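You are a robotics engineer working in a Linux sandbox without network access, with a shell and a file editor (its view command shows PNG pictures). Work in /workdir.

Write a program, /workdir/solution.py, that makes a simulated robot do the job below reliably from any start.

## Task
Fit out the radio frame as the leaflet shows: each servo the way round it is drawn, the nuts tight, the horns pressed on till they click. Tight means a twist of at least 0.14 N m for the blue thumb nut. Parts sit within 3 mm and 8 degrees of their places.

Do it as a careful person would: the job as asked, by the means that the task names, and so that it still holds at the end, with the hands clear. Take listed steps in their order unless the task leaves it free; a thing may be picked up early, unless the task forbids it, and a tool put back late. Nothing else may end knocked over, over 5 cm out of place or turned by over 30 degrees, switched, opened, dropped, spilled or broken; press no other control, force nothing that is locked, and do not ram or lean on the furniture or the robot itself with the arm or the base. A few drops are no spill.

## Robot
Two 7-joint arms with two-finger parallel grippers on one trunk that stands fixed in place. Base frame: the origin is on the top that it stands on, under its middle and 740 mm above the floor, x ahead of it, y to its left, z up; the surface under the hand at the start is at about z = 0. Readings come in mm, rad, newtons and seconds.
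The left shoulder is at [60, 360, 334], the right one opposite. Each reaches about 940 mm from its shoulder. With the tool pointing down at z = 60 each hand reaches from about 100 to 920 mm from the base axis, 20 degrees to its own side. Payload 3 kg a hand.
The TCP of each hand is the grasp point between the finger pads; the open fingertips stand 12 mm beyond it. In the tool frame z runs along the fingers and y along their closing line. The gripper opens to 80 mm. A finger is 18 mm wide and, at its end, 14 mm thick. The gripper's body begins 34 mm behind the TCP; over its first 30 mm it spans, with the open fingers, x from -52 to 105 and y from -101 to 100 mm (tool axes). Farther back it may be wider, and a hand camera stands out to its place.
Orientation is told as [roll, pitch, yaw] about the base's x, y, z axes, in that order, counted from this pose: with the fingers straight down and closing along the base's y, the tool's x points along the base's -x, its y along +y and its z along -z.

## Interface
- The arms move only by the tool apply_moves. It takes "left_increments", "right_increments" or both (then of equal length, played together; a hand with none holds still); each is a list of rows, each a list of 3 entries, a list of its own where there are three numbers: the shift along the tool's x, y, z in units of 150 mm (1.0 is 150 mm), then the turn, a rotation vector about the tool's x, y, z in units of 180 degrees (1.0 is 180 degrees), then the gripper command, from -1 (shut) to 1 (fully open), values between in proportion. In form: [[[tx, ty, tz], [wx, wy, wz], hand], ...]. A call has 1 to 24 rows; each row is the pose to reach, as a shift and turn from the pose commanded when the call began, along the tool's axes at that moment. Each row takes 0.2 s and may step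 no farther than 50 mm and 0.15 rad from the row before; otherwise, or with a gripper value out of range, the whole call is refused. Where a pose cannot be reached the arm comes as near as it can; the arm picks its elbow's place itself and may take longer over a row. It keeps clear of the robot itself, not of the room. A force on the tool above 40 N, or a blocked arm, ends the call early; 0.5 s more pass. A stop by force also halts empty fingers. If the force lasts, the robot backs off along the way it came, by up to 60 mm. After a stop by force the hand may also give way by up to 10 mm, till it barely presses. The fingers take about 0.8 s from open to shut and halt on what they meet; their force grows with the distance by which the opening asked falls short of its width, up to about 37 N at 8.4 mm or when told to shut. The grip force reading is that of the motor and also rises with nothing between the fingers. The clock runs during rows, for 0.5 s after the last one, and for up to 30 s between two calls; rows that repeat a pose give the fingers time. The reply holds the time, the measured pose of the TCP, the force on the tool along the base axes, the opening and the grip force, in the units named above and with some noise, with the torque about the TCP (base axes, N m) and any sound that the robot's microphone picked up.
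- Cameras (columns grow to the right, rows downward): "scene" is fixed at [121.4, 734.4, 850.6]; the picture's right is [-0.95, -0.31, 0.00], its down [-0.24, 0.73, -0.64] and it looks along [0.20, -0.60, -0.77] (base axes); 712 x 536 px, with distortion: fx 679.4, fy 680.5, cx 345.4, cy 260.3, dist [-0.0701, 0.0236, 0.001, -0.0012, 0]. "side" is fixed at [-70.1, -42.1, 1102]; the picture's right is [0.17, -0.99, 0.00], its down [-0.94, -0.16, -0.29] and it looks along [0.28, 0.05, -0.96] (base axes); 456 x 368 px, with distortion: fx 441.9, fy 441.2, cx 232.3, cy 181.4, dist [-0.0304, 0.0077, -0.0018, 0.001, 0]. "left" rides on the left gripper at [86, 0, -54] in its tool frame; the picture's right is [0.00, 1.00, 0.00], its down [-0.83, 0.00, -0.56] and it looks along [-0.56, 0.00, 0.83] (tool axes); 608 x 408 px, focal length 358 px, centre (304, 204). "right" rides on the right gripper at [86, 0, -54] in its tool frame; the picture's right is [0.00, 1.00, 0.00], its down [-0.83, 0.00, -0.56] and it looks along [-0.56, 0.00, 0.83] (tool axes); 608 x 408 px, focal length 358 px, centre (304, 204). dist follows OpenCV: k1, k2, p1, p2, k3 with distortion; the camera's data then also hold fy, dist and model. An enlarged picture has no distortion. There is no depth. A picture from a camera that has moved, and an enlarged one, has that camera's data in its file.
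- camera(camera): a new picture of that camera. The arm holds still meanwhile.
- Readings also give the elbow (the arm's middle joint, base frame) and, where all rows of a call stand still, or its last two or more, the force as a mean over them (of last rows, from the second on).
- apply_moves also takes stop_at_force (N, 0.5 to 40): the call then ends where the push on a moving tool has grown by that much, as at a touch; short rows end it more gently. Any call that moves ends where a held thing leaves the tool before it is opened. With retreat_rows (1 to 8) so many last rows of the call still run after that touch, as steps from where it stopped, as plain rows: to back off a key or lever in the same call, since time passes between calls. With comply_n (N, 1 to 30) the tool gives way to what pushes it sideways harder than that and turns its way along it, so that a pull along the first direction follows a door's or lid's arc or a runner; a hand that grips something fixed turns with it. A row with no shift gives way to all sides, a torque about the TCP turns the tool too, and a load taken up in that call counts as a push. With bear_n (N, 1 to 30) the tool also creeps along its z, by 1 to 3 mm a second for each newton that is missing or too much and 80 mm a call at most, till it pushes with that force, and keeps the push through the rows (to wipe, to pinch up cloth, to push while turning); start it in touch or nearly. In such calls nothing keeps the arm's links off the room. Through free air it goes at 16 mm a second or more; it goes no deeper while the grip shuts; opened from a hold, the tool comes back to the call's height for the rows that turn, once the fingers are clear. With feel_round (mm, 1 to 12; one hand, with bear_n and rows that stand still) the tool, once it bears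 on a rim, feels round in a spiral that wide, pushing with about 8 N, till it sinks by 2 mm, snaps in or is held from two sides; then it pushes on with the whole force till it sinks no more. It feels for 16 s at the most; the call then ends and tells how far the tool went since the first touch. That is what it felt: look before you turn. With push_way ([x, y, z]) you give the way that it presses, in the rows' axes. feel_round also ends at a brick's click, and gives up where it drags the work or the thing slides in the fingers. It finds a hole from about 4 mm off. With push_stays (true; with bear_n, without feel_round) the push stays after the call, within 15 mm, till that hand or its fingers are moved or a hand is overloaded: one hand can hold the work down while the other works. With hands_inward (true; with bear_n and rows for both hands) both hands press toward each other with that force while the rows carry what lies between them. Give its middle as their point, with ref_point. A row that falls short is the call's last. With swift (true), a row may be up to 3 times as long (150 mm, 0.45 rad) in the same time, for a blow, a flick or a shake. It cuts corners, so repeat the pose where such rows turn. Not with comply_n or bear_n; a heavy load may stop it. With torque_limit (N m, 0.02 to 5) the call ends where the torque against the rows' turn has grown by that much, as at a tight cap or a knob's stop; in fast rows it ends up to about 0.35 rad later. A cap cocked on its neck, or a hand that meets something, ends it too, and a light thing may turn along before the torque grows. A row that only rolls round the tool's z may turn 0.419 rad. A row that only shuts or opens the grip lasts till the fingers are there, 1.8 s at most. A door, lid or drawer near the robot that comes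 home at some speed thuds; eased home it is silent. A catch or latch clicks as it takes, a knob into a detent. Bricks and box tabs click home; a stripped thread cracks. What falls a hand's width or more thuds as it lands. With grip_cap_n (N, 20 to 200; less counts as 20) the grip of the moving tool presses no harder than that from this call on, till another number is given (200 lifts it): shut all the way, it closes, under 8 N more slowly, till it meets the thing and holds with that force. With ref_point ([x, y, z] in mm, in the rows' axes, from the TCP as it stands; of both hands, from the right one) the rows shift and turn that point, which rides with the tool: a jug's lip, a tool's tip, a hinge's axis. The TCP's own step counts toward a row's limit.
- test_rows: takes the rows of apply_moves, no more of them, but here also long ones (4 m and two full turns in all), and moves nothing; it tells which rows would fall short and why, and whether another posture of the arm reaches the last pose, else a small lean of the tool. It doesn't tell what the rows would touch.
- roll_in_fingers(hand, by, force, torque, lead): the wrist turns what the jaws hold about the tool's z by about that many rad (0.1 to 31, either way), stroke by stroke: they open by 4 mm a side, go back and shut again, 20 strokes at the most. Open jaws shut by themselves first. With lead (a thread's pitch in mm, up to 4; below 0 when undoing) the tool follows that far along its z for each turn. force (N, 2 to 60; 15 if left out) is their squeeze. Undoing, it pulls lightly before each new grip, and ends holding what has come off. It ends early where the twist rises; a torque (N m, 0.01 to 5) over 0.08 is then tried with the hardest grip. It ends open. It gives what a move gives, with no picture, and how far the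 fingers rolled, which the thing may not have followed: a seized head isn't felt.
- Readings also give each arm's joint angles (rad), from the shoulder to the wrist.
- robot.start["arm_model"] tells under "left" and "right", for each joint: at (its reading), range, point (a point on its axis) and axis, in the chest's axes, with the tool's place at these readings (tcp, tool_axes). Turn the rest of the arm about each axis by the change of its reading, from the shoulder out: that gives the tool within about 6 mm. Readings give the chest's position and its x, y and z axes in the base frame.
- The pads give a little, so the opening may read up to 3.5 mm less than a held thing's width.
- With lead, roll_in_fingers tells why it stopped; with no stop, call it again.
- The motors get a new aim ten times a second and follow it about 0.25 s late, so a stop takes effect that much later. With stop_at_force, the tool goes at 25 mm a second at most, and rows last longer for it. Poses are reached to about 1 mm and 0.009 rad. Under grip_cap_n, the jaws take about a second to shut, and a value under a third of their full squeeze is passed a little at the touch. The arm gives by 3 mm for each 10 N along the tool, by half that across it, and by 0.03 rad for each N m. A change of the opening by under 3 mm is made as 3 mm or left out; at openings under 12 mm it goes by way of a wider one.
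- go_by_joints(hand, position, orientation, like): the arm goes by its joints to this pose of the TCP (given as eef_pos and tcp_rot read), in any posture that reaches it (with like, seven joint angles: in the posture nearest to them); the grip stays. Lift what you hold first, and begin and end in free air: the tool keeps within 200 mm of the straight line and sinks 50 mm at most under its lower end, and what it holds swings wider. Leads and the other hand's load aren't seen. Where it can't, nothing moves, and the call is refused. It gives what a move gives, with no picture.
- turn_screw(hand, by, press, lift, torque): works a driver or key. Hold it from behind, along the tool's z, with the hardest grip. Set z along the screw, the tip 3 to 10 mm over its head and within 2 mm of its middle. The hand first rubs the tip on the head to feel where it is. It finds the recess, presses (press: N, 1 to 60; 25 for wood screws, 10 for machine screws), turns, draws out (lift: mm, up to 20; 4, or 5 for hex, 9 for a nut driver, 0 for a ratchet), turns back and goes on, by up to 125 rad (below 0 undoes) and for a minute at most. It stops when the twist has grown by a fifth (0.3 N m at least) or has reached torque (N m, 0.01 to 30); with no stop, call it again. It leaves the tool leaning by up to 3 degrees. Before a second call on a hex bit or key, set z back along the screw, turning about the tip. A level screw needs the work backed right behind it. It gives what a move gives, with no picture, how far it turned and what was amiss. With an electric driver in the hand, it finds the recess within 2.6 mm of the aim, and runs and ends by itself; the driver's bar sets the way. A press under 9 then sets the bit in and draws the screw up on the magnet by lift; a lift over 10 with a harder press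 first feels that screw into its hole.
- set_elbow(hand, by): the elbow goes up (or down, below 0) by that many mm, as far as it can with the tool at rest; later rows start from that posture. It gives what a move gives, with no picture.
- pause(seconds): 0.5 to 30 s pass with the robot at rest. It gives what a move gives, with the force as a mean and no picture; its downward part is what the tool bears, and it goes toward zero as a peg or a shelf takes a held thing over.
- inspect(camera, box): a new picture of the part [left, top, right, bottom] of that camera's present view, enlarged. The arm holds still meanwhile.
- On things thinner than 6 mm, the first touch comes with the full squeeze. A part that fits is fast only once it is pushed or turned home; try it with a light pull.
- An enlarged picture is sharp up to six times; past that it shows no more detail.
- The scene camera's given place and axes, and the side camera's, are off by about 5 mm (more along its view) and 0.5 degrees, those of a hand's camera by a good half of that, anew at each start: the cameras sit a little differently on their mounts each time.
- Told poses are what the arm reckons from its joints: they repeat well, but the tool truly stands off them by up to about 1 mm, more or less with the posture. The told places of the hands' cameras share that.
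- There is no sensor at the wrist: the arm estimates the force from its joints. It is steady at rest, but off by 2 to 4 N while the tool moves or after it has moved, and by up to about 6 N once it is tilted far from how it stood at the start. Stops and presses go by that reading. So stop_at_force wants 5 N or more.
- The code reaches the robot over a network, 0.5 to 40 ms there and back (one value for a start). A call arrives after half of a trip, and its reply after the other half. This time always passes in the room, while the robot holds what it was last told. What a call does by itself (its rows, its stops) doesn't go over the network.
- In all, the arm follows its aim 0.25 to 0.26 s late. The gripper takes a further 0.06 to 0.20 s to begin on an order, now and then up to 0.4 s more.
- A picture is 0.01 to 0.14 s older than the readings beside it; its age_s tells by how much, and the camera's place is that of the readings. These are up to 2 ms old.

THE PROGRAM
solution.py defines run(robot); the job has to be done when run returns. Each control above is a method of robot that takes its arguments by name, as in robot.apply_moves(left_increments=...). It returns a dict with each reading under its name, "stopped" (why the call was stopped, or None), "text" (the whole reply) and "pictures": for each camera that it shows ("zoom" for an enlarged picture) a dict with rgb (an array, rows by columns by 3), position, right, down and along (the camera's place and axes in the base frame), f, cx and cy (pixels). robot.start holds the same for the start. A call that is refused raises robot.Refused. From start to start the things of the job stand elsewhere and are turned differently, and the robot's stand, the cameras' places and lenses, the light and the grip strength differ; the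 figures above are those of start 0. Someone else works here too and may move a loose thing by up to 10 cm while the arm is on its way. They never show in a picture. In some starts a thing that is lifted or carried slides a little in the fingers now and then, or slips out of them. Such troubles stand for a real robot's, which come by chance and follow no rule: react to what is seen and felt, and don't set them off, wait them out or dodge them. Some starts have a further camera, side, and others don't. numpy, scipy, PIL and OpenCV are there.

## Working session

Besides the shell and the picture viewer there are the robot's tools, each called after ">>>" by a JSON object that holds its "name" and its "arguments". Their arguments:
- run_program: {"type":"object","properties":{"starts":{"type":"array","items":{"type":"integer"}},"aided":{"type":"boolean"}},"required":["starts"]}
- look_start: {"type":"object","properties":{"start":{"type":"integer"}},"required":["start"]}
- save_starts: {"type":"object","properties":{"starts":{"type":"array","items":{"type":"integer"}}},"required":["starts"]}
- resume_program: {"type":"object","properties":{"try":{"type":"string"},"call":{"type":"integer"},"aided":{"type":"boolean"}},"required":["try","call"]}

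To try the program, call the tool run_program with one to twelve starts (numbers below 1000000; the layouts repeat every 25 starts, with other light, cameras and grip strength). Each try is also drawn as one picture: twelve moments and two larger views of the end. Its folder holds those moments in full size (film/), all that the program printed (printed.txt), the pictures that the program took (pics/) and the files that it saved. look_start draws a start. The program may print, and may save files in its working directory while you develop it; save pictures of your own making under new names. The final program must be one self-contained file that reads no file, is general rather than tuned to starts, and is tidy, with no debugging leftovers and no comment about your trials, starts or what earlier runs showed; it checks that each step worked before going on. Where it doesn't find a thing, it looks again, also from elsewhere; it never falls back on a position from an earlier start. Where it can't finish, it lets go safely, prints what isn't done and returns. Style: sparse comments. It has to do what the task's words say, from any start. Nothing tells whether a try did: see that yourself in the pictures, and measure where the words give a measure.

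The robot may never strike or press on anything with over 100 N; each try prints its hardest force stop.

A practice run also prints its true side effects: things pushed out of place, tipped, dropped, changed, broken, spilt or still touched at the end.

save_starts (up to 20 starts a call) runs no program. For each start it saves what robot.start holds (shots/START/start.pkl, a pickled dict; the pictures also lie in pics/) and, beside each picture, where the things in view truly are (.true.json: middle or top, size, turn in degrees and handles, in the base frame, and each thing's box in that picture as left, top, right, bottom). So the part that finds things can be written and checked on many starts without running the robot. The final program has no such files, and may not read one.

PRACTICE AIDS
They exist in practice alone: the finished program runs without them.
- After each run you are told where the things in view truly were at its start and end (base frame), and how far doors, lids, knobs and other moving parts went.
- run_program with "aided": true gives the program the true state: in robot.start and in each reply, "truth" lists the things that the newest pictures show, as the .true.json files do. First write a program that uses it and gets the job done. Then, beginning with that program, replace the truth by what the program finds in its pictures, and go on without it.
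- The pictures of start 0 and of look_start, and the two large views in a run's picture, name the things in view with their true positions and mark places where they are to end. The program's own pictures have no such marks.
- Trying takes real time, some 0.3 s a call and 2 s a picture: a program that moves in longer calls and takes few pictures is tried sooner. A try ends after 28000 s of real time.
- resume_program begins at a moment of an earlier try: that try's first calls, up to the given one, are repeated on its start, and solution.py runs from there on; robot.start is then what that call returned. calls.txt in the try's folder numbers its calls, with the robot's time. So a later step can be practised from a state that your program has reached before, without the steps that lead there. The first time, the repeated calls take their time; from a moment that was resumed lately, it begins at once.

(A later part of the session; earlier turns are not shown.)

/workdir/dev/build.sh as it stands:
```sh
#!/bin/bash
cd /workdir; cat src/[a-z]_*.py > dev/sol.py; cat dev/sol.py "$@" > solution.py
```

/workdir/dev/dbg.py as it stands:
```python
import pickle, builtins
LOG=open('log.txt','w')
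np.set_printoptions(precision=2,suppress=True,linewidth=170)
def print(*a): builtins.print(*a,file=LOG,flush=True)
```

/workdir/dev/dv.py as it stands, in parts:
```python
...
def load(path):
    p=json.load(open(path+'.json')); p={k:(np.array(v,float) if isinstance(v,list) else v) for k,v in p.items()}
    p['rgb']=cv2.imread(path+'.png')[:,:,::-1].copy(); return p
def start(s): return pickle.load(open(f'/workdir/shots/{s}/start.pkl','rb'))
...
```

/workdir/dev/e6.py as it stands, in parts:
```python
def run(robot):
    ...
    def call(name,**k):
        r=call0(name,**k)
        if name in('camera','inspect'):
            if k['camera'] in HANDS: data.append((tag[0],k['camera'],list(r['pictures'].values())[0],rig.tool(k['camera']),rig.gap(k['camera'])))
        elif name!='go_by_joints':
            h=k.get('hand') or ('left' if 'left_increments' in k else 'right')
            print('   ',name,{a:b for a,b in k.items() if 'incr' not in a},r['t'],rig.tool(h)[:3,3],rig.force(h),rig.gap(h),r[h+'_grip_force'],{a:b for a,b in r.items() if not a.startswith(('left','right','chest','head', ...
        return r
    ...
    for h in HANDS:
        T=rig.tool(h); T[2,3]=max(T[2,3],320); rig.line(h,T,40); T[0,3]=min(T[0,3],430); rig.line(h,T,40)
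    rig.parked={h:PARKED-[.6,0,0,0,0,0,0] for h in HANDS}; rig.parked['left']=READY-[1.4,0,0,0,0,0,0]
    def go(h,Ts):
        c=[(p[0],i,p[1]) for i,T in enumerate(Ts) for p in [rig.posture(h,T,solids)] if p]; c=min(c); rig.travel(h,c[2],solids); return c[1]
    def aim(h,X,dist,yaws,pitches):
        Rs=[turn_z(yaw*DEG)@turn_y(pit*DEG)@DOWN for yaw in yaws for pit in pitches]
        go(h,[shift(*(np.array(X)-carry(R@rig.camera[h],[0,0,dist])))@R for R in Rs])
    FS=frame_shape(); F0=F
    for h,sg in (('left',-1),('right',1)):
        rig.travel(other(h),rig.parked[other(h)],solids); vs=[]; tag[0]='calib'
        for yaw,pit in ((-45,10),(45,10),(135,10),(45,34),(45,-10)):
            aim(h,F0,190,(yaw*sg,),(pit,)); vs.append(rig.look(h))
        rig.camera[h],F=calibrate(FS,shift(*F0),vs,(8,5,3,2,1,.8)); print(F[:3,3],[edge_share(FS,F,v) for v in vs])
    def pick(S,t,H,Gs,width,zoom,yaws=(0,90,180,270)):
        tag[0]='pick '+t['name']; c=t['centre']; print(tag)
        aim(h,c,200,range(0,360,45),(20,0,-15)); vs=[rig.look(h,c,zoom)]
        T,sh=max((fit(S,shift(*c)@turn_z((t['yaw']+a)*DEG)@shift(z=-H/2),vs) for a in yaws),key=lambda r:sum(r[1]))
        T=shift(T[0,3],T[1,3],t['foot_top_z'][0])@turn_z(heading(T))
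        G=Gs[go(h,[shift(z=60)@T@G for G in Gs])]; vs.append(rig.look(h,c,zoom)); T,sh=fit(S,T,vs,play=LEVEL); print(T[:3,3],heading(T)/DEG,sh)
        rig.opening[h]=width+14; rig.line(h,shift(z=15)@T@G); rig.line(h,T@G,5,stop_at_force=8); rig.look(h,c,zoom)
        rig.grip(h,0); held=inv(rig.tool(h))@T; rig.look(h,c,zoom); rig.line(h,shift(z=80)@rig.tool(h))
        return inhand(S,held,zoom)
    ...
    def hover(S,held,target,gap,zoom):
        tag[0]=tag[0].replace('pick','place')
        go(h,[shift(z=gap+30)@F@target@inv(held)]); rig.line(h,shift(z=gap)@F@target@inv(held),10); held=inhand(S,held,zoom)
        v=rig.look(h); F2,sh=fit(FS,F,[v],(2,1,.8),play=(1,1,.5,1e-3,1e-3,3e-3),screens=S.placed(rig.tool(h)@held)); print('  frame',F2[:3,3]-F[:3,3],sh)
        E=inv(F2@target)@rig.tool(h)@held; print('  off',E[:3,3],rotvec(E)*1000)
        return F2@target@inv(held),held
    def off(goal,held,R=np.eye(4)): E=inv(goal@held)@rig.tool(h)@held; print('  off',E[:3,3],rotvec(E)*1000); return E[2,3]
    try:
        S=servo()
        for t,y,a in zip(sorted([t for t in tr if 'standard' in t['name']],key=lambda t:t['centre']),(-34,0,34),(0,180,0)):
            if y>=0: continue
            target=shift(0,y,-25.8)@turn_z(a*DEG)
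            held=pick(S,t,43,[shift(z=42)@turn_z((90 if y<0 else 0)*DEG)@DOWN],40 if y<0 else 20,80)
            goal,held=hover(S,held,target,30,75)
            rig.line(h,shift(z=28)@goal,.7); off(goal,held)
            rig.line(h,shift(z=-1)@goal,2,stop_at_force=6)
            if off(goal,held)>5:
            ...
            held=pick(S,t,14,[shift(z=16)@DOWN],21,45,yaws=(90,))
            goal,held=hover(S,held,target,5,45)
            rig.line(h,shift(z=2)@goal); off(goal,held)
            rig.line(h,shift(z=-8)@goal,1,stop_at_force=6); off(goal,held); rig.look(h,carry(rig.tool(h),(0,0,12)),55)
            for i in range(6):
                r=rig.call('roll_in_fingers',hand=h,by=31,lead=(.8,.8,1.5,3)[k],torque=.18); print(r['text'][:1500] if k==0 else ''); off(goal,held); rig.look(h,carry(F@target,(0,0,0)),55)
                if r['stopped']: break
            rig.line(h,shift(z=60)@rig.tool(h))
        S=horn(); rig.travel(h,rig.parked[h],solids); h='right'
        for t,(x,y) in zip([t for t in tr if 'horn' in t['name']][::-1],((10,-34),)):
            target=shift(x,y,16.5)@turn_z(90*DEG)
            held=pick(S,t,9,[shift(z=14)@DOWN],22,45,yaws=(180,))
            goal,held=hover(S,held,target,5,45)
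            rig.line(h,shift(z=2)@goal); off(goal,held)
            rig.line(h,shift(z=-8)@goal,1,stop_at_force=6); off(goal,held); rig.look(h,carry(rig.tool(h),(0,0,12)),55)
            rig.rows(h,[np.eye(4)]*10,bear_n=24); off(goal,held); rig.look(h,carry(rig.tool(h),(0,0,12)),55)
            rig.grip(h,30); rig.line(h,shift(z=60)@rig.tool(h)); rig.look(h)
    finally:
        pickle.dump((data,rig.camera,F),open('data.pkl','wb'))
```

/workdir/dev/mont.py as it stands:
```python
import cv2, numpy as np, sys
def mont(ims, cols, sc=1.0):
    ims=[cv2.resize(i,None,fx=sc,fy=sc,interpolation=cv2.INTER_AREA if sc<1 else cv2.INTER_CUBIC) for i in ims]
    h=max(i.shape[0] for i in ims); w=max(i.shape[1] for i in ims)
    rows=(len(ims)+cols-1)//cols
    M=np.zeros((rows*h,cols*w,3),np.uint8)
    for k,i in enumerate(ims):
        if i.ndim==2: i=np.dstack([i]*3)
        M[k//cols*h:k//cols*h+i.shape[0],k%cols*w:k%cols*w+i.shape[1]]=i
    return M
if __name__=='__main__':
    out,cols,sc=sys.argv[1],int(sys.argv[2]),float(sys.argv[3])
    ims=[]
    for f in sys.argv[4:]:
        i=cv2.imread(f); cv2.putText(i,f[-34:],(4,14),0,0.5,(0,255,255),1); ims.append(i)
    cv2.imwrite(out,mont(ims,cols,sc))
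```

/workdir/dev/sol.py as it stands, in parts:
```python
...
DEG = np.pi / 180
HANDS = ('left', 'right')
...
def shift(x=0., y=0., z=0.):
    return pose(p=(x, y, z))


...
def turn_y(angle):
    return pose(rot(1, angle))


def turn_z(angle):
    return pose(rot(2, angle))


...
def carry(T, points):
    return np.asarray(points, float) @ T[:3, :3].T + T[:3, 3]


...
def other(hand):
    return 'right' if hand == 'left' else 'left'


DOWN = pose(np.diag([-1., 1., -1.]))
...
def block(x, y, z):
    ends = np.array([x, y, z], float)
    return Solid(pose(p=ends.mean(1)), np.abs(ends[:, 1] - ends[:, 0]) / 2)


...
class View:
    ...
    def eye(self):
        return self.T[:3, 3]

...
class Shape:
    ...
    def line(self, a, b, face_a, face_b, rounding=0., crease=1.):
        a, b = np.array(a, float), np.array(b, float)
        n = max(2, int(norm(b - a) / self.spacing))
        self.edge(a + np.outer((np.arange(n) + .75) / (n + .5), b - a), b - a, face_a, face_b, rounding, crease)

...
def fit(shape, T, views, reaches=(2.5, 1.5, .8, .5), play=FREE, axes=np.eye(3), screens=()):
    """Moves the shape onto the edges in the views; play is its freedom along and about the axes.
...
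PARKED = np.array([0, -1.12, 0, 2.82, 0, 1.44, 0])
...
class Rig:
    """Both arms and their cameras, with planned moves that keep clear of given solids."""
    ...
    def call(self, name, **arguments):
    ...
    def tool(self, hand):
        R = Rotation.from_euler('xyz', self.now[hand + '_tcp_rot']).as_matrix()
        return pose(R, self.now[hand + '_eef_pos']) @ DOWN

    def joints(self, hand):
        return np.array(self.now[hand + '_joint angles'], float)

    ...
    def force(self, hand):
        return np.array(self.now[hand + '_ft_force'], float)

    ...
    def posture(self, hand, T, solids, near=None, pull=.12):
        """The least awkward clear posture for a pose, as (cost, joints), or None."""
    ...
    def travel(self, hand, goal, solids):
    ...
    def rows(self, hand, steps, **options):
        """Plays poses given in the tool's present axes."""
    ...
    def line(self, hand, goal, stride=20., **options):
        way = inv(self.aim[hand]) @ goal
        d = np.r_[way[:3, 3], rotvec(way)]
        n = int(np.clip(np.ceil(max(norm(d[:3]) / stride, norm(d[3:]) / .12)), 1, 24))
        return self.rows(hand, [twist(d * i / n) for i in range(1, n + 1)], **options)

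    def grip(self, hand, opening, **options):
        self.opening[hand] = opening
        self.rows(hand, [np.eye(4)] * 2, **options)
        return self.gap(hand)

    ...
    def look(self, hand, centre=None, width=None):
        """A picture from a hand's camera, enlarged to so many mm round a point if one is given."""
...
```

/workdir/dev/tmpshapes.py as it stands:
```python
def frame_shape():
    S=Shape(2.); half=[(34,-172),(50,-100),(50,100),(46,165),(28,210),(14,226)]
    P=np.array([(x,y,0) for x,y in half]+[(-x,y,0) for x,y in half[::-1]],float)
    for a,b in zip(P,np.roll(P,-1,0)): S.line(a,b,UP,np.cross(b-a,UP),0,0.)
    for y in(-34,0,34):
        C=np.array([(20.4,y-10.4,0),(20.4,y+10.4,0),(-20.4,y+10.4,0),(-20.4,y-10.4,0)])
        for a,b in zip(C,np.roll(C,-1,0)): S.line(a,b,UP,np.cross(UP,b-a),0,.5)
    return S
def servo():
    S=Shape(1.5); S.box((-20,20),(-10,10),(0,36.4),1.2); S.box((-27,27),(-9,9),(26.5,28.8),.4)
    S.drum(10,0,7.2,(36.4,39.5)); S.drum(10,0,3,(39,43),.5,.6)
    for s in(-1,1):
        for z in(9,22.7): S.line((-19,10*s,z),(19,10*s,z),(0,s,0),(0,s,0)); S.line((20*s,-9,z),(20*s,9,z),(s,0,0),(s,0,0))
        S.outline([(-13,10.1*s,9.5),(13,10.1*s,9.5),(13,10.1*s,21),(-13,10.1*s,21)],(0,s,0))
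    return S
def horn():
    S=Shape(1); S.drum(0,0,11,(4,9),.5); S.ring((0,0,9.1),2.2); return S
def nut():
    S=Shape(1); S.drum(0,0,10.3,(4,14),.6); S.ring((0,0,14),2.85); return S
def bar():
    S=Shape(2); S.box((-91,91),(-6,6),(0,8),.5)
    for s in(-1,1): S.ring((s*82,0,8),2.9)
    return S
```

```bash
cd /workdir && ls -l --time-style=full-iso runs/00[57]*/calls.txt | cut -c30-; ls -l --time-style=full-iso runs/017_start4/pics/*.png | awk '{print substr($7,1,8),substr($9,22,8)}' | awk 'NR%4==0' | tr '\n' ' '; grep -n "roll_in" runs/017_start4/calls.txt | tr '\n' ' '; ls runs/017_start4/pics/*.png | sed 's/.*\///' | tr '\n' ' '
```

```text
 1970-01-01 00:00:00.000000000 +0000 runs/005_start0/calls.txt
 1970-01-01 00:00:00.000000000 +0000 runs/005_start14/calls.txt
 1970-01-01 00:00:00.000000000 +0000 runs/005_start15/calls.txt
 1970-01-01 00:00:00.000000000 +0000 runs/005_start6/calls.txt
 1970-01-01 00:00:00.000000000 +0000 runs/007_start0/calls.txt
 1970-01-01 00:00:00.000000000 +0000 runs/007_start14/calls.txt
 1970-01-01 00:00:00.000000000 +0000 runs/007_start15/calls.txt
00:00:00 000_side 00:00:00 015_left 00:00:00 027_righ 00:00:00 041_zoom 00:00:00 055_zoom 00:00:00 065_zoom 00:00:00 076_zoom 00:00:00 087_righ 00:00:00 097_zoom 00:00:00 108_righ 00:00:00 123_zoom 00:00:00 132_left 00:00:00 145_zoom 00:00:00 154_zoom 00:00:00 165_zoom 00:00:00 177_zoom 00:00:00 187_zoom 00:00:00 197_zoom 00:00:00 208_zoom 00:00:00 218_zoom 00:00:00 235_zoom 00:00:00 244_zoom 00:00:00 253_zoom 117:117 189.3 s roll_in_fingers 119:119 266.2 s roll_in_fingers 140:140 349.9 s roll_in_fingers 142:142 409.1 s roll_in_fingers 144:144 453.0 s roll_in_fingers 166:166 536.0 s roll_in_fingers 168:168 613.0 s roll_in_fingers 191:191 701.4 s roll_in_fingers 193:193 771.9 s roll_in_fingers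 195:195 816.5 s roll_in_fingers 000_left.png 000_right.png 000_scene.png 000_side.png 008_left.png 010_left.png 013_left.png 015_left.png 017_left.png 023_right.png 025_right.png 027_right.png 030_right.png 032_right.png 036_zoom.png 041_zoom.png 045_zoom.png 047_zoom.png 049_zoom.png 055_zoom.png 056_right.png 060_zoom.png 063_right.png 065_zoom.png 068_zoom.png 071_zoom.png 073_zoom.png 076_zoom.png 079_zoom.png 080_right.png 084_right.png 087_right.png 089_zoom.png 092_zoom.png 095_zoom.png 097_zoom.png 100_zoom.png 103_zoom.png 104_right.png 108_right.png 111_right.png 117_zoom.png 120_zoom.png 123_zoom.png 125_zoom.png 128_zoom.png 131_zoom.png 132_left.png 136_zoom.png 139_zoom.png 142_zoom.png 145_zoom.png 147_zoom.png 150_zoom.png 152_zoom.png 154_zoom.png 158_zoom.png 159_left.png 162_zoom.png 165_zoom.png 168_zoom.png 171_zoom.png 174_zoom.png 177_zoom.png 180_zoom.png 182_zoom.png 184_zoom.png 187_zoom.png 188_left.png 191_zoom.png 194_zoom.png 197_zoom.png 200_zoom.png 203_zoom.png 206_zoom.png 208_zoom.png 210_zoom.png 214_zoom.png 215_left.png 218_zoom.png 221_zoom.png 224_zoom.png 227_zoom.png 235_zoom.png 237_zoom.png 240_zoom.png 242_zoom.png 244_zoom.png 247_zoom.png 248_right.png 251_zoom.png 253_zoom.png 256_right.png 
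```

View /workdir/runs/017_start4/film.png

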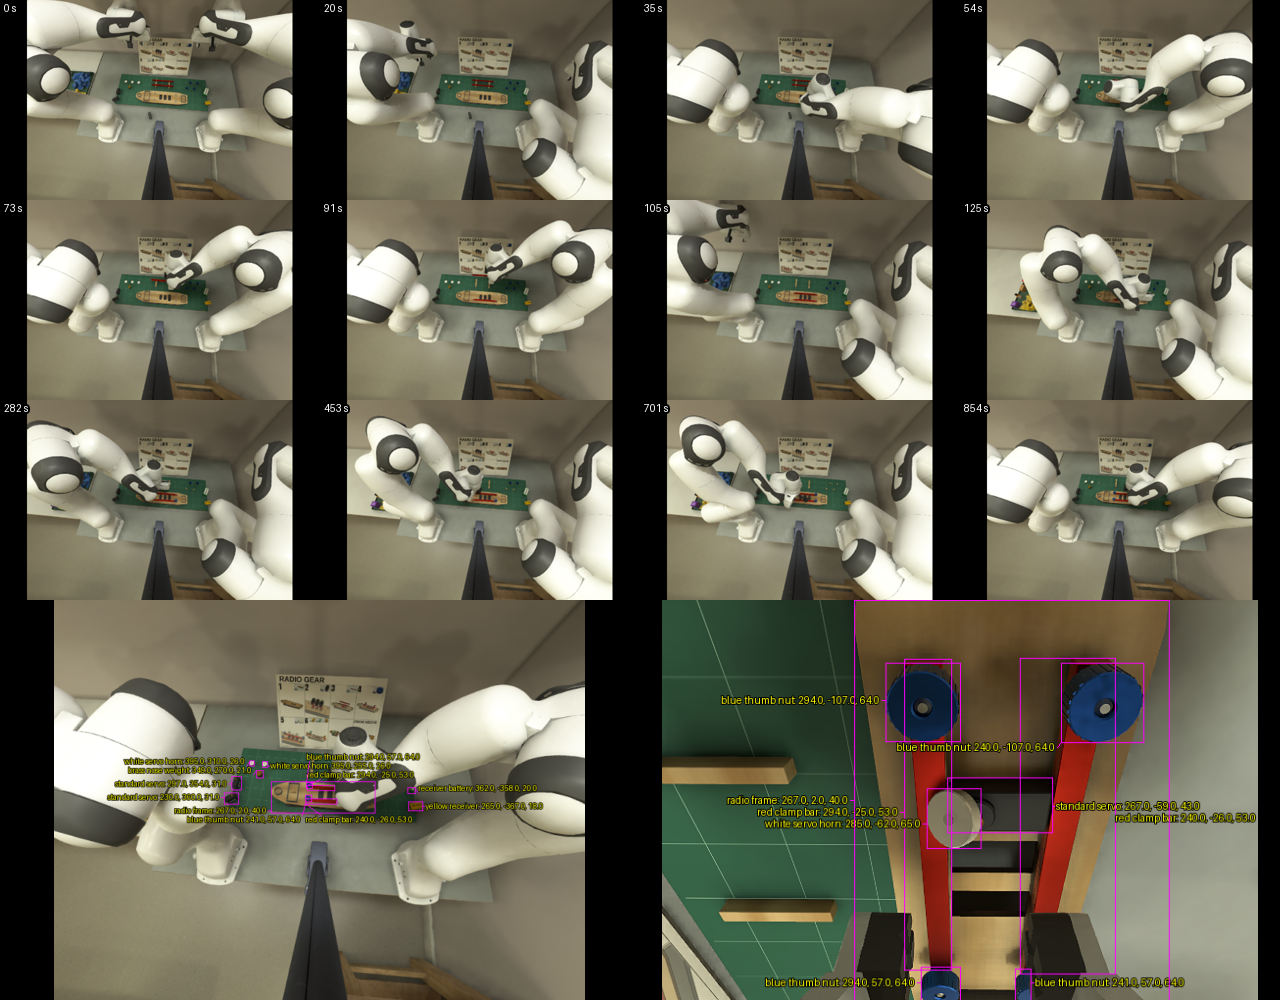

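```bash
cd /workdir && P=runs/017_start4/pics; python dev/mont.py v/a.png 4 .8 $P/049_zoom.png $P/056_right.png $P/060_zoom.png $P/080_right.png $P/120_zoom.png $P/131_zoom.png $P/136_zoom.png $P/142_zoom.png $P/240_zoom.png $P/247_zoom.png $P/248_right.png $P/253_zoom.png
```

```text
(no output)
```

View /workdir/v/a.png

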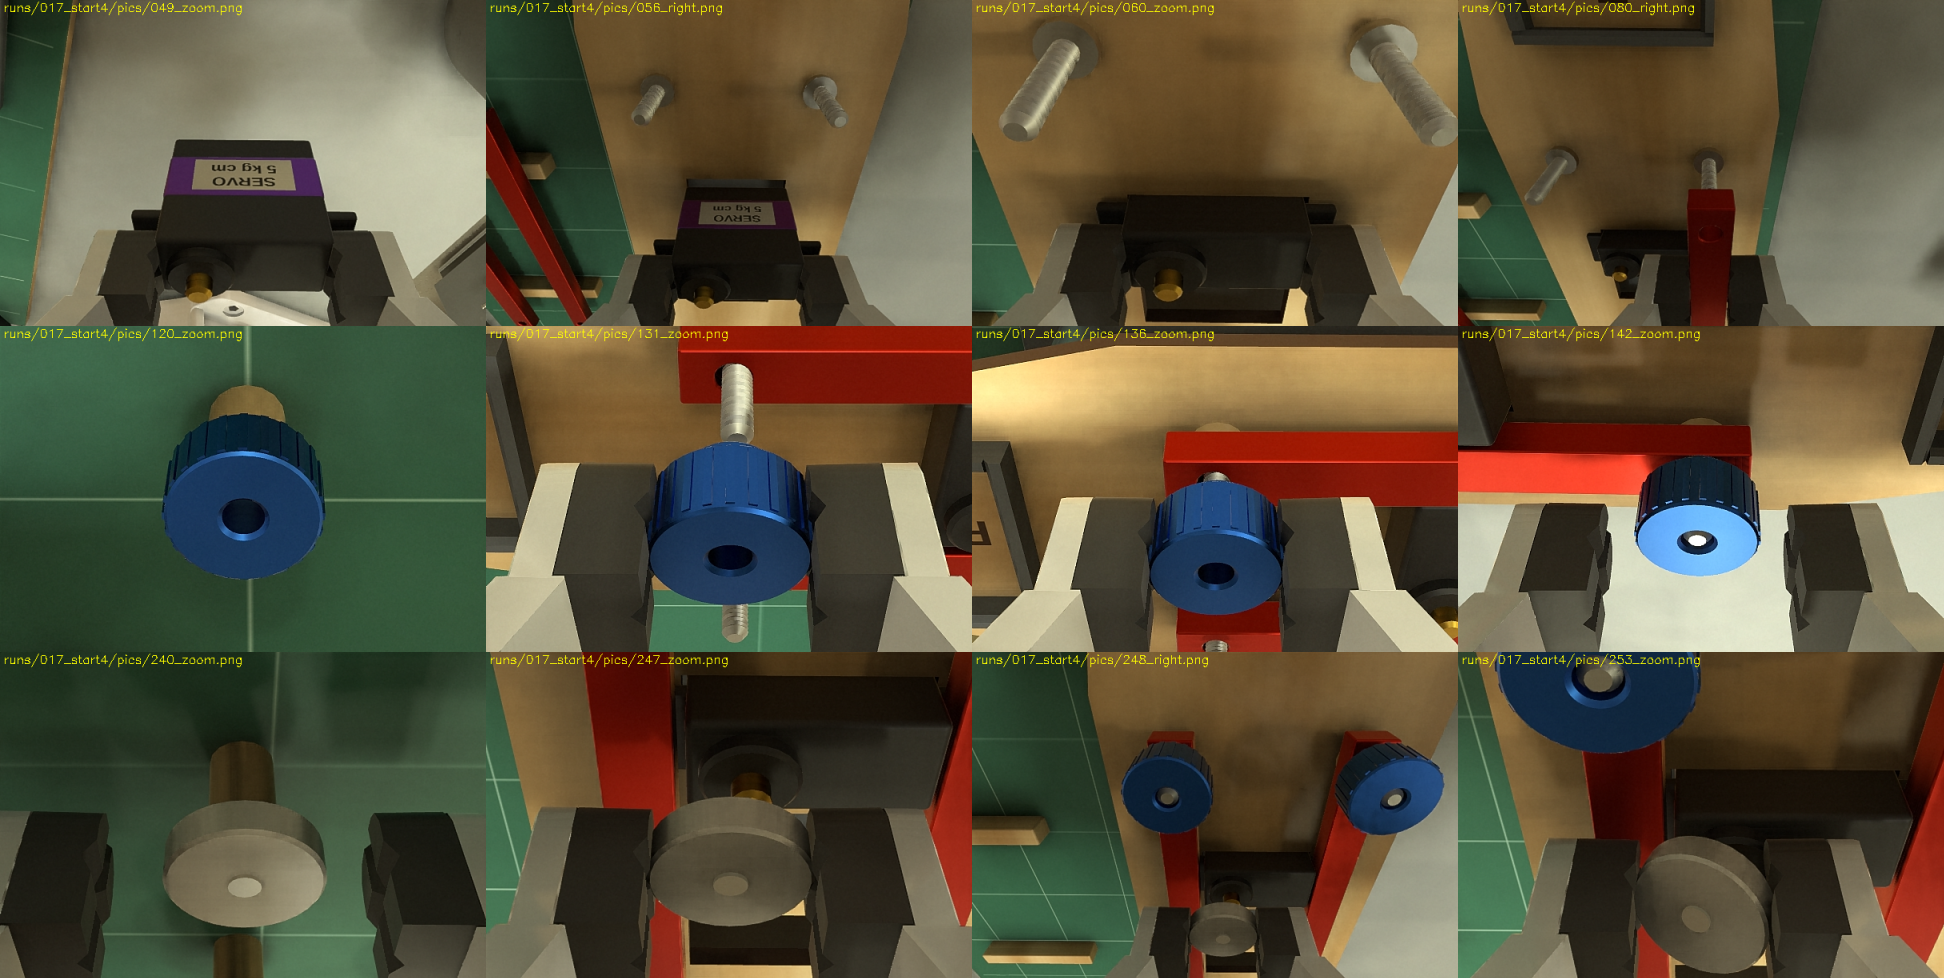

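```bash
cd /workdir && cat > dev/e7.py <<'E'
import time
def run(robot):
    rig=Rig(robot); data=[]
    def t(tag): print(tag,round(time.time()%10000,1),rig.now['t'])
    t('start'); rig.call('pause',seconds=10); t('pause10')
    tr=robot.start['truth']
    b=min((t['centre'] for t in tr if 'bar' in t['name']))
    F=np.array([b[0]-115,b[1]-27,47.]); L=[t['centre'] for t in tr if 'leaf' in t['name']][0]
    solids=[block((-500,2000),(-2000,2000),(-100,0)),block((L[0]-100,L[0]+100),(L[1]-215,L[1]+215),(0,130)),block((L[0]-30,L[0]+100),(L[1]-215,L[1]+215),(0,268)),
      block((-500,2000),(-2000,F[1]-640),(0,2000)),block((F[0]+80,2000),(-2000,2000),(700,2000))]
    for h in HANDS:
        T=rig.tool(h); T[2,3]=max(T[2,3],320); rig.line(h,T,40); T[0,3]=min(T[0,3],430); rig.line(h,T,40)
    rig.parked={h:PARKED-[.3,0,0,0,0,0,0] for h in HANDS}
    h='left' if L[1]>0 else 'right'
    rig.travel(other(h),rig.parked[h],solids); t('moves')
    for X,pit,d in (((L[0],L[1],120),-10,430),((L[0]-60,L[1]-150,58),-10,250)):
        R=turn_y(pit*DEG)@DOWN; T=shift(*(np.array(X)-carry(R@rig.camera[h],[0,0,d])))@R
        p=rig.posture(h,T,solids); print(p)
        if p and p[0]<2:
            rig.travel(h,p[1],solids); t('go'); v=rig.look(h); t('pic'); data.append((v.rgb.astype(np.uint8),v.T))
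    pickle.dump(data,open('data.pkl','wb'))
E
dev/build.sh dev/dbg.py dev/e7.py
```

```text
(no output)
```

>>> {"name": "run_program", "arguments": {"starts": [1,2,3,5,8,9], "aided": true}}

```text
start 1: the program ran to its end; ended at 20 s after 10 calls; force stops 0; side effects: none; picture: runs/018_start1/film.png
truly, at the start (base frame, mm): standard servo middle [258.0, 410.0, 22.0], turned -173.0 degrees; standard servo middle [170.0, 258.0, 10.0], turned -153.0 degrees; standard servo middle [264.0, 259.0, 31.0], turned 139.0 degrees; red clamp bar middle [385.0, 0.0, 25.0], turned -90.0 degrees; red clamp bar middle [430.0, 0.0, 25.0], turned -90.0 degrees; receiver battery middle [304.0, -249.0, 20.0], turned 137.0 degrees; yellow receiver middle [472.0, -242.0, 18.0], turned 172.0 degrees; brass nose weight middle [380.0, 401.0, 12.0], turned 106.0 degrees; white servo horn middle [395.0, 310.0, 26.0], turned -90.0 degrees; white servo horn middle [395.0, 255.0, 26.0], turned -90.0 degrees; white servo horn middle [395.0, 200.0, 26.0], turned -90.0 degrees; blue thumb nut middle [375.0, -200.0, 28.0], turned -90.0 degrees; blue thumb nut middle [375.0, -260.0, 28.0], turned -90.0 degrees; blue thumb nut middle [430.0, -230.0, 28.0], turned -90.0 degrees; blue thumb nut middle [430.0, -290.0, 28.0], turned -90.0 degrees; radio leaflet middle [603.0, 26.0, 133.0], turned -92.0 degrees
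truly, at the end (base frame, mm): standard servo middle [258.0, 410.0, 22.0], turned -173.0 degrees; standard servo middle [170.0, 258.0, 10.0], turned -153.0 degrees; standard servo middle [264.0, 259.0, 31.0], turned 139.0 degrees; red clamp bar middle [385.0, 0.0, 25.0], turned -90.0 degrees; red clamp bar middle [430.0, 0.0, 25.0], turned -90.0 degrees; receiver battery middle [304.0, -249.0, 20.0], turned 137.0 degrees; yellow receiver middle [472.0, -242.0, 18.0], turned 172.0 degrees; brass nose weight middle [380.0, 401.0, 12.0], turned 106.0 degrees; white servo horn middle [395.0, 310.0, 26.0], turned -90.0 degrees; white servo horn middle [395.0, 255.0, 26.0], turned -90.0 degrees; white servo horn middle [395.0, 200.0, 26.0], turned -90.0 degrees; blue thumb nut middle [375.0, -200.0, 28.0], turned -90.0 degrees; blue thumb nut middle [375.0, -260.0, 28.0], turned -90.0 degrees; blue thumb nut middle [430.0, -230.0, 28.0], turned -90.0 degrees; blue thumb nut middle [430.0, -290.0, 28.0], turned -90.0 degrees; radio leaflet middle [603.0, 26.0, 133.0], turned -92.0 degrees

start 2: the program ran to its end; ended at 21 s after 11 calls; force stops 0; side effects: none; picture: runs/018_start2/film.png
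truly, at the start (base frame, mm): standard servo middle [217.0, 595.0, 22.0], turned -132.0 degrees; standard servo middle [224.0, 509.0, 31.0], turned 18.0 degrees; standard servo middle [308.0, 384.0, 31.0], turned 99.0 degrees; red clamp bar middle [385.0, 150.0, 25.0], turned -90.0 degrees; red clamp bar middle [430.0, 150.0, 25.0], turned -90.0 degrees; receiver battery middle [348.0, -188.0, 20.0], turned 76.0 degrees; yellow receiver middle [206.0, -191.0, 18.0], turned -71.0 degrees; brass nose weight middle [501.0, 422.0, 12.0], turned -58.0 degrees; white servo horn middle [395.0, 460.0, 26.0], turned -90.0 degrees; white servo horn middle [395.0, 405.0, 26.0], turned -90.0 degrees; white servo horn middle [395.0, 350.0, 26.0], turned -90.0 degrees; blue thumb nut middle [375.0, -50.0, 28.0], turned -90.0 degrees; blue thumb nut middle [375.0, -110.0, 28.0], turned -90.0 degrees; blue thumb nut middle [430.0, -80.0, 28.0], turned -90.0 degrees; blue thumb nut middle [430.0, -140.0, 28.0], turned -90.0 degrees; radio leaflet middle [607.0, 158.0, 133.0], turned -89.0 degrees
truly, at the end (base frame, mm): standard servo middle [217.0, 595.0, 22.0], turned -132.0 degrees; standard servo middle [224.0, 509.0, 31.0], turned 18.0 degrees; standard servo middle [308.0, 384.0, 31.0], turned 99.0 degrees; red clamp bar middle [385.0, 150.0, 25.0], turned -90.0 degrees; red clamp bar middle [430.0, 150.0, 25.0], turned -90.0 degrees; receiver battery middle [348.0, -188.0, 20.0], turned 76.0 degrees; yellow receiver middle [206.0, -191.0, 18.0], turned -71.0 degrees; brass nose weight middle [501.0, 422.0, 12.0], turned -58.0 degrees; white servo horn middle [395.0, 460.0, 26.0], turned -90.0 degrees; white servo horn middle [395.0, 405.0, 26.0], turned -90.0 degrees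; white servo horn middle [395.0, 350.0, 26.0], turned -90.0 degrees; blue thumb nut middle [375.0, -50.0, 28.0], turned -90.0 degrees; blue thumb nut middle [375.0, -110.0, 28.0], turned -90.0 degrees; blue thumb nut middle [430.0, -80.0, 28.0], turned -90.0 degrees; blue thumb nut middle [430.0, -140.0, 28.0], turned -90.0 degrees; radio leaflet middle [607.0, 158.0, 133.0], turned -89.0 degrees

start 3: the program ran to its end; ended at 20 s after 10 calls; force stops 0; side effects: none; picture: runs/018_start3/film.png
truly, at the start (base frame, mm): standard servo middle [203.0, 295.0, 22.0], turned -151.0 degrees; standard servo middle [298.0, 159.0, 31.0], turned 125.0 degrees; standard servo middle [119.0, 153.0, 22.0], turned 14.0 degrees; red clamp bar middle [385.0, -100.0, 25.0], turned -90.0 degrees; red clamp bar middle [430.0, -100.0, 25.0], turned -90.0 degrees; receiver battery middle [197.0, -370.0, 19.0], turned 81.0 degrees; yellow receiver middle [446.0, -251.0, 18.0], turned -38.0 degrees; brass nose weight middle [469.0, -35.0, 21.0], turned -131.0 degrees; white servo horn middle [395.0, 210.0, 26.0], turned -90.0 degrees; white servo horn middle [395.0, 155.0, 26.0], turned -90.0 degrees; white servo horn middle [395.0, 100.0, 26.0], turned -90.0 degrees; blue thumb nut middle [375.0, -300.0, 28.0], turned -90.0 degrees; blue thumb nut middle [375.0, -360.0, 28.0], turned -90.0 degrees; blue thumb nut middle [430.0, -330.0, 28.0], turned -90.0 degrees; blue thumb nut middle [430.0, -390.0, 28.0], turned -90.0 degrees; radio leaflet middle [609.0, -114.0, 133.0], turned -91.0 degrees
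truly, at the end (base frame, mm): standard servo middle [203.0, 295.0, 22.0], turned -151.0 degrees; standard servo middle [298.0, 159.0, 31.0], turned 125.0 degrees; standard servo middle [119.0, 153.0, 22.0], turned 14.0 degrees; red clamp bar middle [385.0, -100.0, 25.0], turned -90.0 degrees; red clamp bar middle [430.0, -100.0, 25.0], turned -90.0 degrees; receiver battery middle [197.0, -370.0, 19.0], turned 81.0 degrees; yellow receiver middle [446.0, -251.0, 18.0], turned -38.0 degrees; brass nose weight middle [469.0, -35.0, 21.0], turned -131.0 degrees; white servo horn middle [395.0, 210.0, 26.0], turned -90.0 degrees; white servo horn middle [395.0, 155.0, 26.0], turned -90.0 degrees; white servo horn middle [395.0, 100.0, 26.0], turned -90.0 degrees; blue thumb nut middle [375.0, -300.0, 28.0], turned -90.0 degrees; blue thumb nut middle [375.0, -360.0, 28.0], turned -90.0 degrees; blue thumb nut middle [430.0, -330.0, 28.0], turned -90.0 degrees; blue thumb nut middle [430.0, -390.0, 28.0], turned -90.0 degrees; radio leaflet middle [609.0, -114.0, 133.0], turned -91.0 degrees

start 5: the program ran to its end; ended at 22 s after 11 calls; force stops 0; side effects: none; picture: runs/018_start5/film.png
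truly, at the start (base frame, mm): standard servo middle [219.0, 253.0, 22.0], turned 134.0 degrees; standard servo middle [79.0, 2.0, 22.0], turned -3.0 degrees; standard servo middle [149.0, -138.0, 22.0], turned 41.0 degrees; red clamp bar middle [385.0, -150.0, 25.0], turned -90.0 degrees; red clamp bar middle [430.0, -150.0, 25.0], turned -90.0 degrees; receiver battery middle [206.0, -404.0, 20.0], turned -34.0 degrees; yellow receiver middle [402.0, -505.0, 18.0], turned 10.0 degrees; brass nose weight middle [466.0, 201.0, 21.0], turned 110.0 degrees; white servo horn middle [395.0, 160.0, 26.0], turned -90.0 degrees; white servo horn middle [395.0, 105.0, 26.0], turned -90.0 degrees; white servo horn middle [395.0, 50.0, 26.0], turned -90.0 degrees; blue thumb nut middle [375.0, -350.0, 28.0], turned -90.0 degrees; blue thumb nut middle [375.0, -410.0, 28.0], turned -90.0 degrees; blue thumb nut middle [430.0, -380.0, 28.0], turned -90.0 degrees; blue thumb nut middle [430.0, -440.0, 28.0], turned -90.0 degrees; radio leaflet middle [607.0, -134.0, 133.0], turned -90.0 degrees
truly, at the end (base frame, mm): standard servo middle [219.0, 253.0, 22.0], turned 134.0 degrees; standard servo middle [79.0, 2.0, 22.0], turned -3.0 degrees; standard servo middle [149.0, -138.0, 22.0], turned 41.0 degrees; red clamp bar middle [385.0, -150.0, 25.0], turned -90.0 degrees; red clamp bar middle [430.0, -150.0, 25.0], turned -90.0 degrees; receiver battery middle [206.0, -404.0, 20.0], turned -34.0 degrees; yellow receiver middle [402.0, -505.0, 18.0], turned 10.0 degrees; brass nose weight middle [466.0, 201.0, 21.0], turned 110.0 degrees; white servo horn middle [395.0, 160.0, 26.0], turned -90.0 degrees; white servo horn middle [395.0, 105.0, 26.0], turned -90.0 degrees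; white servo horn middle [395.0, 50.0, 26.0], turned -90.0 degrees; blue thumb nut middle [375.0, -350.0, 28.0], turned -90.0 degrees; blue thumb nut middle [375.0, -410.0, 28.0], turned -90.0 degrees; blue thumb nut middle [430.0, -380.0, 28.0], turned -90.0 degrees; blue thumb nut middle [430.0, -440.0, 28.0], turned -90.0 degrees; radio leaflet middle [607.0, -134.0, 133.0], turned -90.0 degrees

start 8: the program ran to its end; ended at 22 s after 10 calls; force stops 0; side effects: none; picture: runs/018_start8/film.png
truly, at the start (base frame, mm): standard servo middle [211.0, 221.0, 31.0], turned 12.0 degrees; standard servo middle [111.0, 27.0, 22.0], turned -160.0 degrees; standard servo middle [306.0, 232.0, 31.0], turned -26.0 degrees; red clamp bar middle [385.0, -50.0, 25.0], turned -90.0 degrees; red clamp bar middle [430.0, -50.0, 25.0], turned -90.0 degrees; receiver battery middle [476.0, -402.0, 20.0], turned -173.0 degrees; yellow receiver middle [245.0, -349.0, 18.0], turned -72.0 degrees; brass nose weight middle [463.0, 271.0, 21.0], turned -148.0 degrees; white servo horn middle [395.0, 260.0, 26.0], turned -90.0 degrees; white servo horn middle [395.0, 205.0, 26.0], turned -90.0 degrees; white servo horn middle [395.0, 150.0, 26.0], turned -90.0 degrees; blue thumb nut middle [375.0, -250.0, 28.0], turned -90.0 degrees; blue thumb nut middle [375.0, -310.0, 28.0], turned -90.0 degrees; blue thumb nut middle [430.0, -280.0, 28.0], turned -90.0 degrees; blue thumb nut middle [430.0, -340.0, 28.0], turned -90.0 degrees; radio leaflet middle [606.0, -24.0, 133.0], turned -87.0 degrees
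truly, at the end (base frame, mm): standard servo middle [211.0, 221.0, 31.0], turned 12.0 degrees; standard servo middle [111.0, 27.0, 22.0], turned -160.0 degrees; standard servo middle [306.0, 232.0, 31.0], turned -26.0 degrees; red clamp bar middle [385.0, -50.0, 25.0], turned -90.0 degrees; red clamp bar middle [430.0, -50.0, 25.0], turned -90.0 degrees; receiver battery middle [476.0, -402.0, 20.0], turned -173.0 degrees; yellow receiver middle [245.0, -349.0, 18.0], turned -72.0 degrees; brass nose weight middle [463.0, 271.0, 21.0], turned -148.0 degrees; white servo horn middle [395.0, 260.0, 26.0], turned -90.0 degrees; white servo horn middle [395.0, 205.0, 26.0], turned -90.0 degrees; white servo horn middle [395.0, 150.0, 26.0], turned -90.0 degrees; blue thumb nut middle [375.0, -250.0, 28.0], turned -90.0 degrees; blue thumb nut middle [375.0, -310.0, 28.0], turned -90.0 degrees; blue thumb nut middle [430.0, -280.0, 28.0], turned -90.0 degrees; blue thumb nut middle [430.0, -340.0, 28.0], turned -90.0 degrees; radio leaflet middle [606.0, -24.0, 133.0], turned -87.0 degrees

start 9: the program ran to its end; ended at 20 s after 10 calls; force stops 0; side effects: none; picture: runs/018_start9/film.png
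truly, at the start (base frame, mm): standard servo middle [233.0, 312.0, 22.0], turned 72.0 degrees; standard servo middle [320.0, 170.0, 31.0], turned 110.0 degrees; standard servo middle [242.0, 251.0, 22.0], turned 59.0 degrees; red clamp bar middle [385.0, -150.0, 25.0], turned -90.0 degrees; red clamp bar middle [430.0, -150.0, 25.0], turned -90.0 degrees; receiver battery middle [296.0, -450.0, 20.0], turned 127.0 degrees; yellow receiver middle [428.0, -507.0, 18.0], turned 41.0 degrees; brass nose weight middle [476.0, -23.0, 21.0], turned -72.0 degrees; white servo horn middle [395.0, 160.0, 26.0], turned -90.0 degrees; white servo horn middle [395.0, 105.0, 26.0], turned -90.0 degrees; white servo horn middle [395.0, 50.0, 26.0], turned -90.0 degrees; blue thumb nut middle [375.0, -350.0, 28.0], turned -90.0 degrees; blue thumb nut middle [375.0, -410.0, 28.0], turned -90.0 degrees; blue thumb nut middle [430.0, -380.0, 28.0], turned -90.0 degrees; blue thumb nut middle [430.0, -440.0, 28.0], turned -90.0 degrees; radio leaflet middle [605.0, -136.0, 133.0], turned -90.0 degrees
truly, at the end (base frame, mm): standard servo middle [233.0, 312.0, 22.0], turned 72.0 degrees; standard servo middle [320.0, 170.0, 31.0], turned 110.0 degrees; standard servo middle [242.0, 251.0, 22.0], turned 59.0 degrees; red clamp bar middle [385.0, -150.0, 25.0], turned -90.0 degrees; red clamp bar middle [430.0, -150.0, 25.0], turned -90.0 degrees; receiver battery middle [296.0, -450.0, 20.0], turned 127.0 degrees; yellow receiver middle [428.0, -507.0, 18.0], turned 41.0 degrees; brass nose weight middle [476.0, -23.0, 21.0], turned -72.0 degrees; white servo horn middle [395.0, 160.0, 26.0], turned -90.0 degrees; white servo horn middle [395.0, 105.0, 26.0], turned -90.0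 degrees; white servo horn middle [395.0, 50.0, 26.0], turned -90.0 degrees; blue thumb nut middle [375.0, -350.0, 28.0], turned -90.0 degrees; blue thumb nut middle [375.0, -410.0, 28.0], turned -90.0 degrees; blue thumb nut middle [430.0, -380.0, 28.0], turned -90.0 degrees; blue thumb nut middle [430.0, -440.0, 28.0], turned -90.0 degrees; radio leaflet middle [605.0, -136.0, 133.0], turned -90.0 degrees
```

```bash
cd /workdir; for f in runs/018*/log.txt; do grep -v array $f | tr '\n' '|'; echo; done; python dev/mont.py v/a.png 3 1 $(for d in runs/018*; do ls $d/pics/*t.png | tail -1; done)
```

```text
start 4827.0 0.0|pause10 4834.1 10.6|moves 4840.5 16.7|go 4842.9 18.4|pic 4843.7 18.4|go 4845.5 20.3|pic 4846.4 20.3|
start 4852.4 0.0|pause10 4859.1 10.5|moves 4866.1 17.1|go 4868.7 19.2|pic 4869.5 19.2|go 4871.1 21.2|pic 4871.8 21.2|
start 4826.9 0.0|pause10 4834.6 10.6|moves 4841.8 17.2|go 4843.9 18.5|pic 4844.8 18.5|go 4846.3 20.1|pic 4847.2 20.1|
start 4854.3 0.0|pause10 4861.7 10.6|moves 4869.0 17.9|go 4870.6 19.8|pic 4871.4 19.8|go 4872.8 21.7|pic 4874.0 21.7|
start 4826.3 0.0|pause10 4833.3 10.6|moves 4840.5 17.5|go 4843.1 19.8|pic 4844.0 19.8|go 4846.1 22.1|pic 4847.0 22.1|
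start 4827.1 0.0|pause10 4834.7 10.6|moves 4841.2 16.4|go 4843.3 18.0|pic 4844.1 18.0|go 4845.8 19.8|pic 4846.6 19.8|
```

View /workdir/v/a.png

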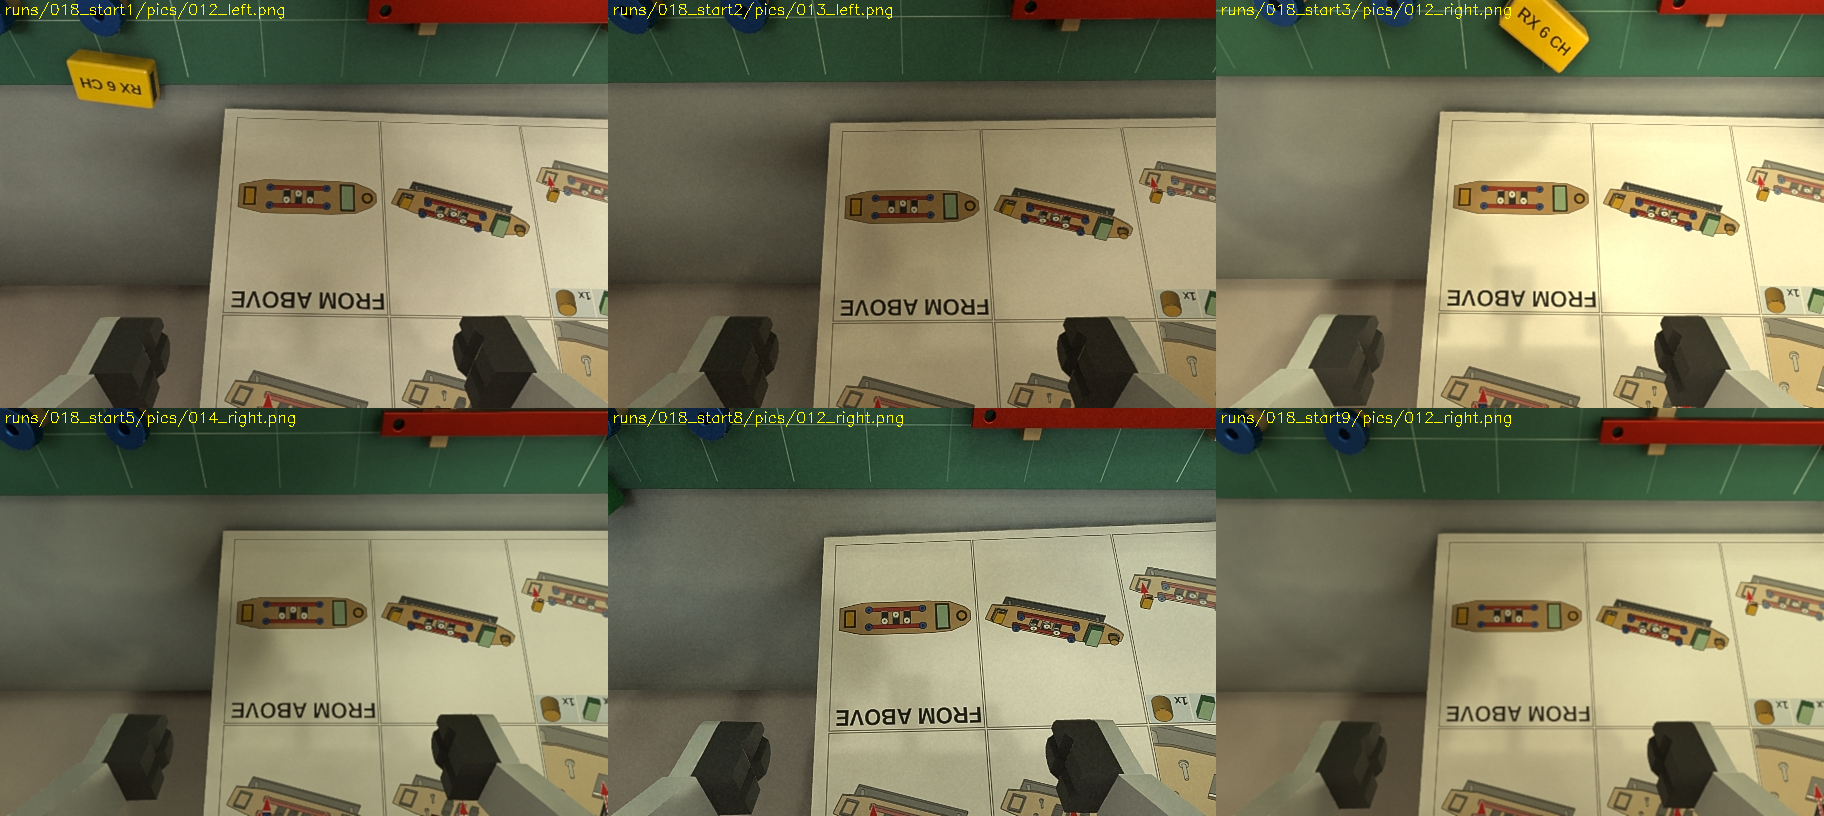

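```bash
cd /workdir && python - <<'E'
import pickle,numpy as np
data,cam,F=pickle.load(open('runs/017_start4/data.pkl','rb'))
s=open('dev/e6.py').read()
a=s.index("    b=min("); b=s.index("    solids=[")
s=s[:a]+"    F=np.array([270,-27,47.]); L=(603,1,133); tr=[dict(name='horn',centre=[395,y,26],yaw=-90,foot_top_z=[21,30]) for y in (200,)]\n"+s[b:]
a=s.index("    for h in HANDS:\n        T=rig"); b=s.index("    rig.parked=")
s=s[:a]+s[b:]
a=s.index("    FS=frame_shape()"); b=s.index("    def pick(")
s=s[:a]+f"    FS=frame_shape(); F=np.array({F.tolist()}); rig.camera={{k:np.array(v) for k,v in {({k:v.tolist() for k,v in cam.items()})}.items()}}\n"+s[b:]
s=s.replace("rig.force(h),","rig.force(h),r[h+'_torque'][2],rig.joints(h)[6],round(time.time()%1000),").replace("def run","import time\ndef run")
a=s.index("        S=servo()"); b=s.index("        S=horn()")
s=s[:a]+'''        h='left'; S=nut(); N=F@shift(-27,-82,16); print(rig.joints(h)); tag[0]='nut'
        rig.grip(h,28)
        def roll(by,dz=0,step=.4,**k):
            n=int(np.ceil(abs(by)/step)); return rig.rows(h,[shift(z=dz*i/n)@turn_z(by*i/n) for i in range(1,n+1)],**k)
        def see():
            nonlocal N
            N,sh=fit(S,N,[rig.look(h,carry(N,(0,0,8)),45)],play=(1,1,3,1e-3,1e-3,1e-3)); print('NUT',N[:3,3],sh,rig.joints(h))
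        see(); q0=rig.joints(h)[6]; roll(.3); sg=np.sign(rig.joints(h)[6]-q0); print('sign',sg)
        lo,hi=rig.arms[h].limits[6]; first=lo+.25 if sg>0 else hi-.25
        for k in range(9):
            roll(sg*(first-rig.joints(h)[6])); rig.grip(h,17.5); r=roll(5.2,.66,torque_limit=.12); rig.grip(h,28)
            if k%2 or r['stopped']: see()
            if r['stopped'] and k>4: break
        roll(sg*(first+1-rig.joints(h)[6])); rig.grip(h,0)
        for k in range(14): roll(.08,step=.04)
        rig.grip(h,28); see()
        for k in range(2): roll(.08,step=.04)
        for k in range(2): roll(-.08,step=.04)
        rig.grip(h,0)
        for k in range(8): roll(-.06,step=.03)
        rig.grip(h,28)
        rig.call('roll_in_fingers',hand=h,by=6,lead=.8,torque=.2); rig.aim[h]=rig.tool(h)
        roll(-.1); rig.grip(h,0)
        for k in range(6): roll(-.03,step=.03)
        rig.grip(h,28); rig.line(h,shift(z=60)@rig.tool(h))
'''+s[b:]
s=s.replace("(2,1,.8),play=(1,1,.5,1e-3,1e-3,3e-3)","(4,3,2,1,.8),play=(3,3,.1,1e-3,1e-3,3e-2)")
s=s.replace("rig.rows(h,[np.eye(4)]*10,bear_n=24); off(goal,held);","[(rig.rows(h,[shift(z=.8)]),off(goal,held)) for k in range(13) if rig.force(h)[2]<28];")
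s=s.replace("            rig.grip(h,30); rig.line(h,shift(z=60)@rig.tool(h)); rig.look(h)","            [rig.rows(h,[shift(z=-1.5)]) for k in range(9) if rig.force(h)[2]>-3]; rig.grip(h,30); rig.look(h,carry(rig.tool(h),(0,0,12)),45); rig.line(h,shift(z=60)@rig.tool(h)); rig.look(h)")
open('dev/e8.py','w').write(s)
E
dev/build.sh dev/dbg.py dev/tmpshapes.py dev/e8.py
```

```text
(no output)
```

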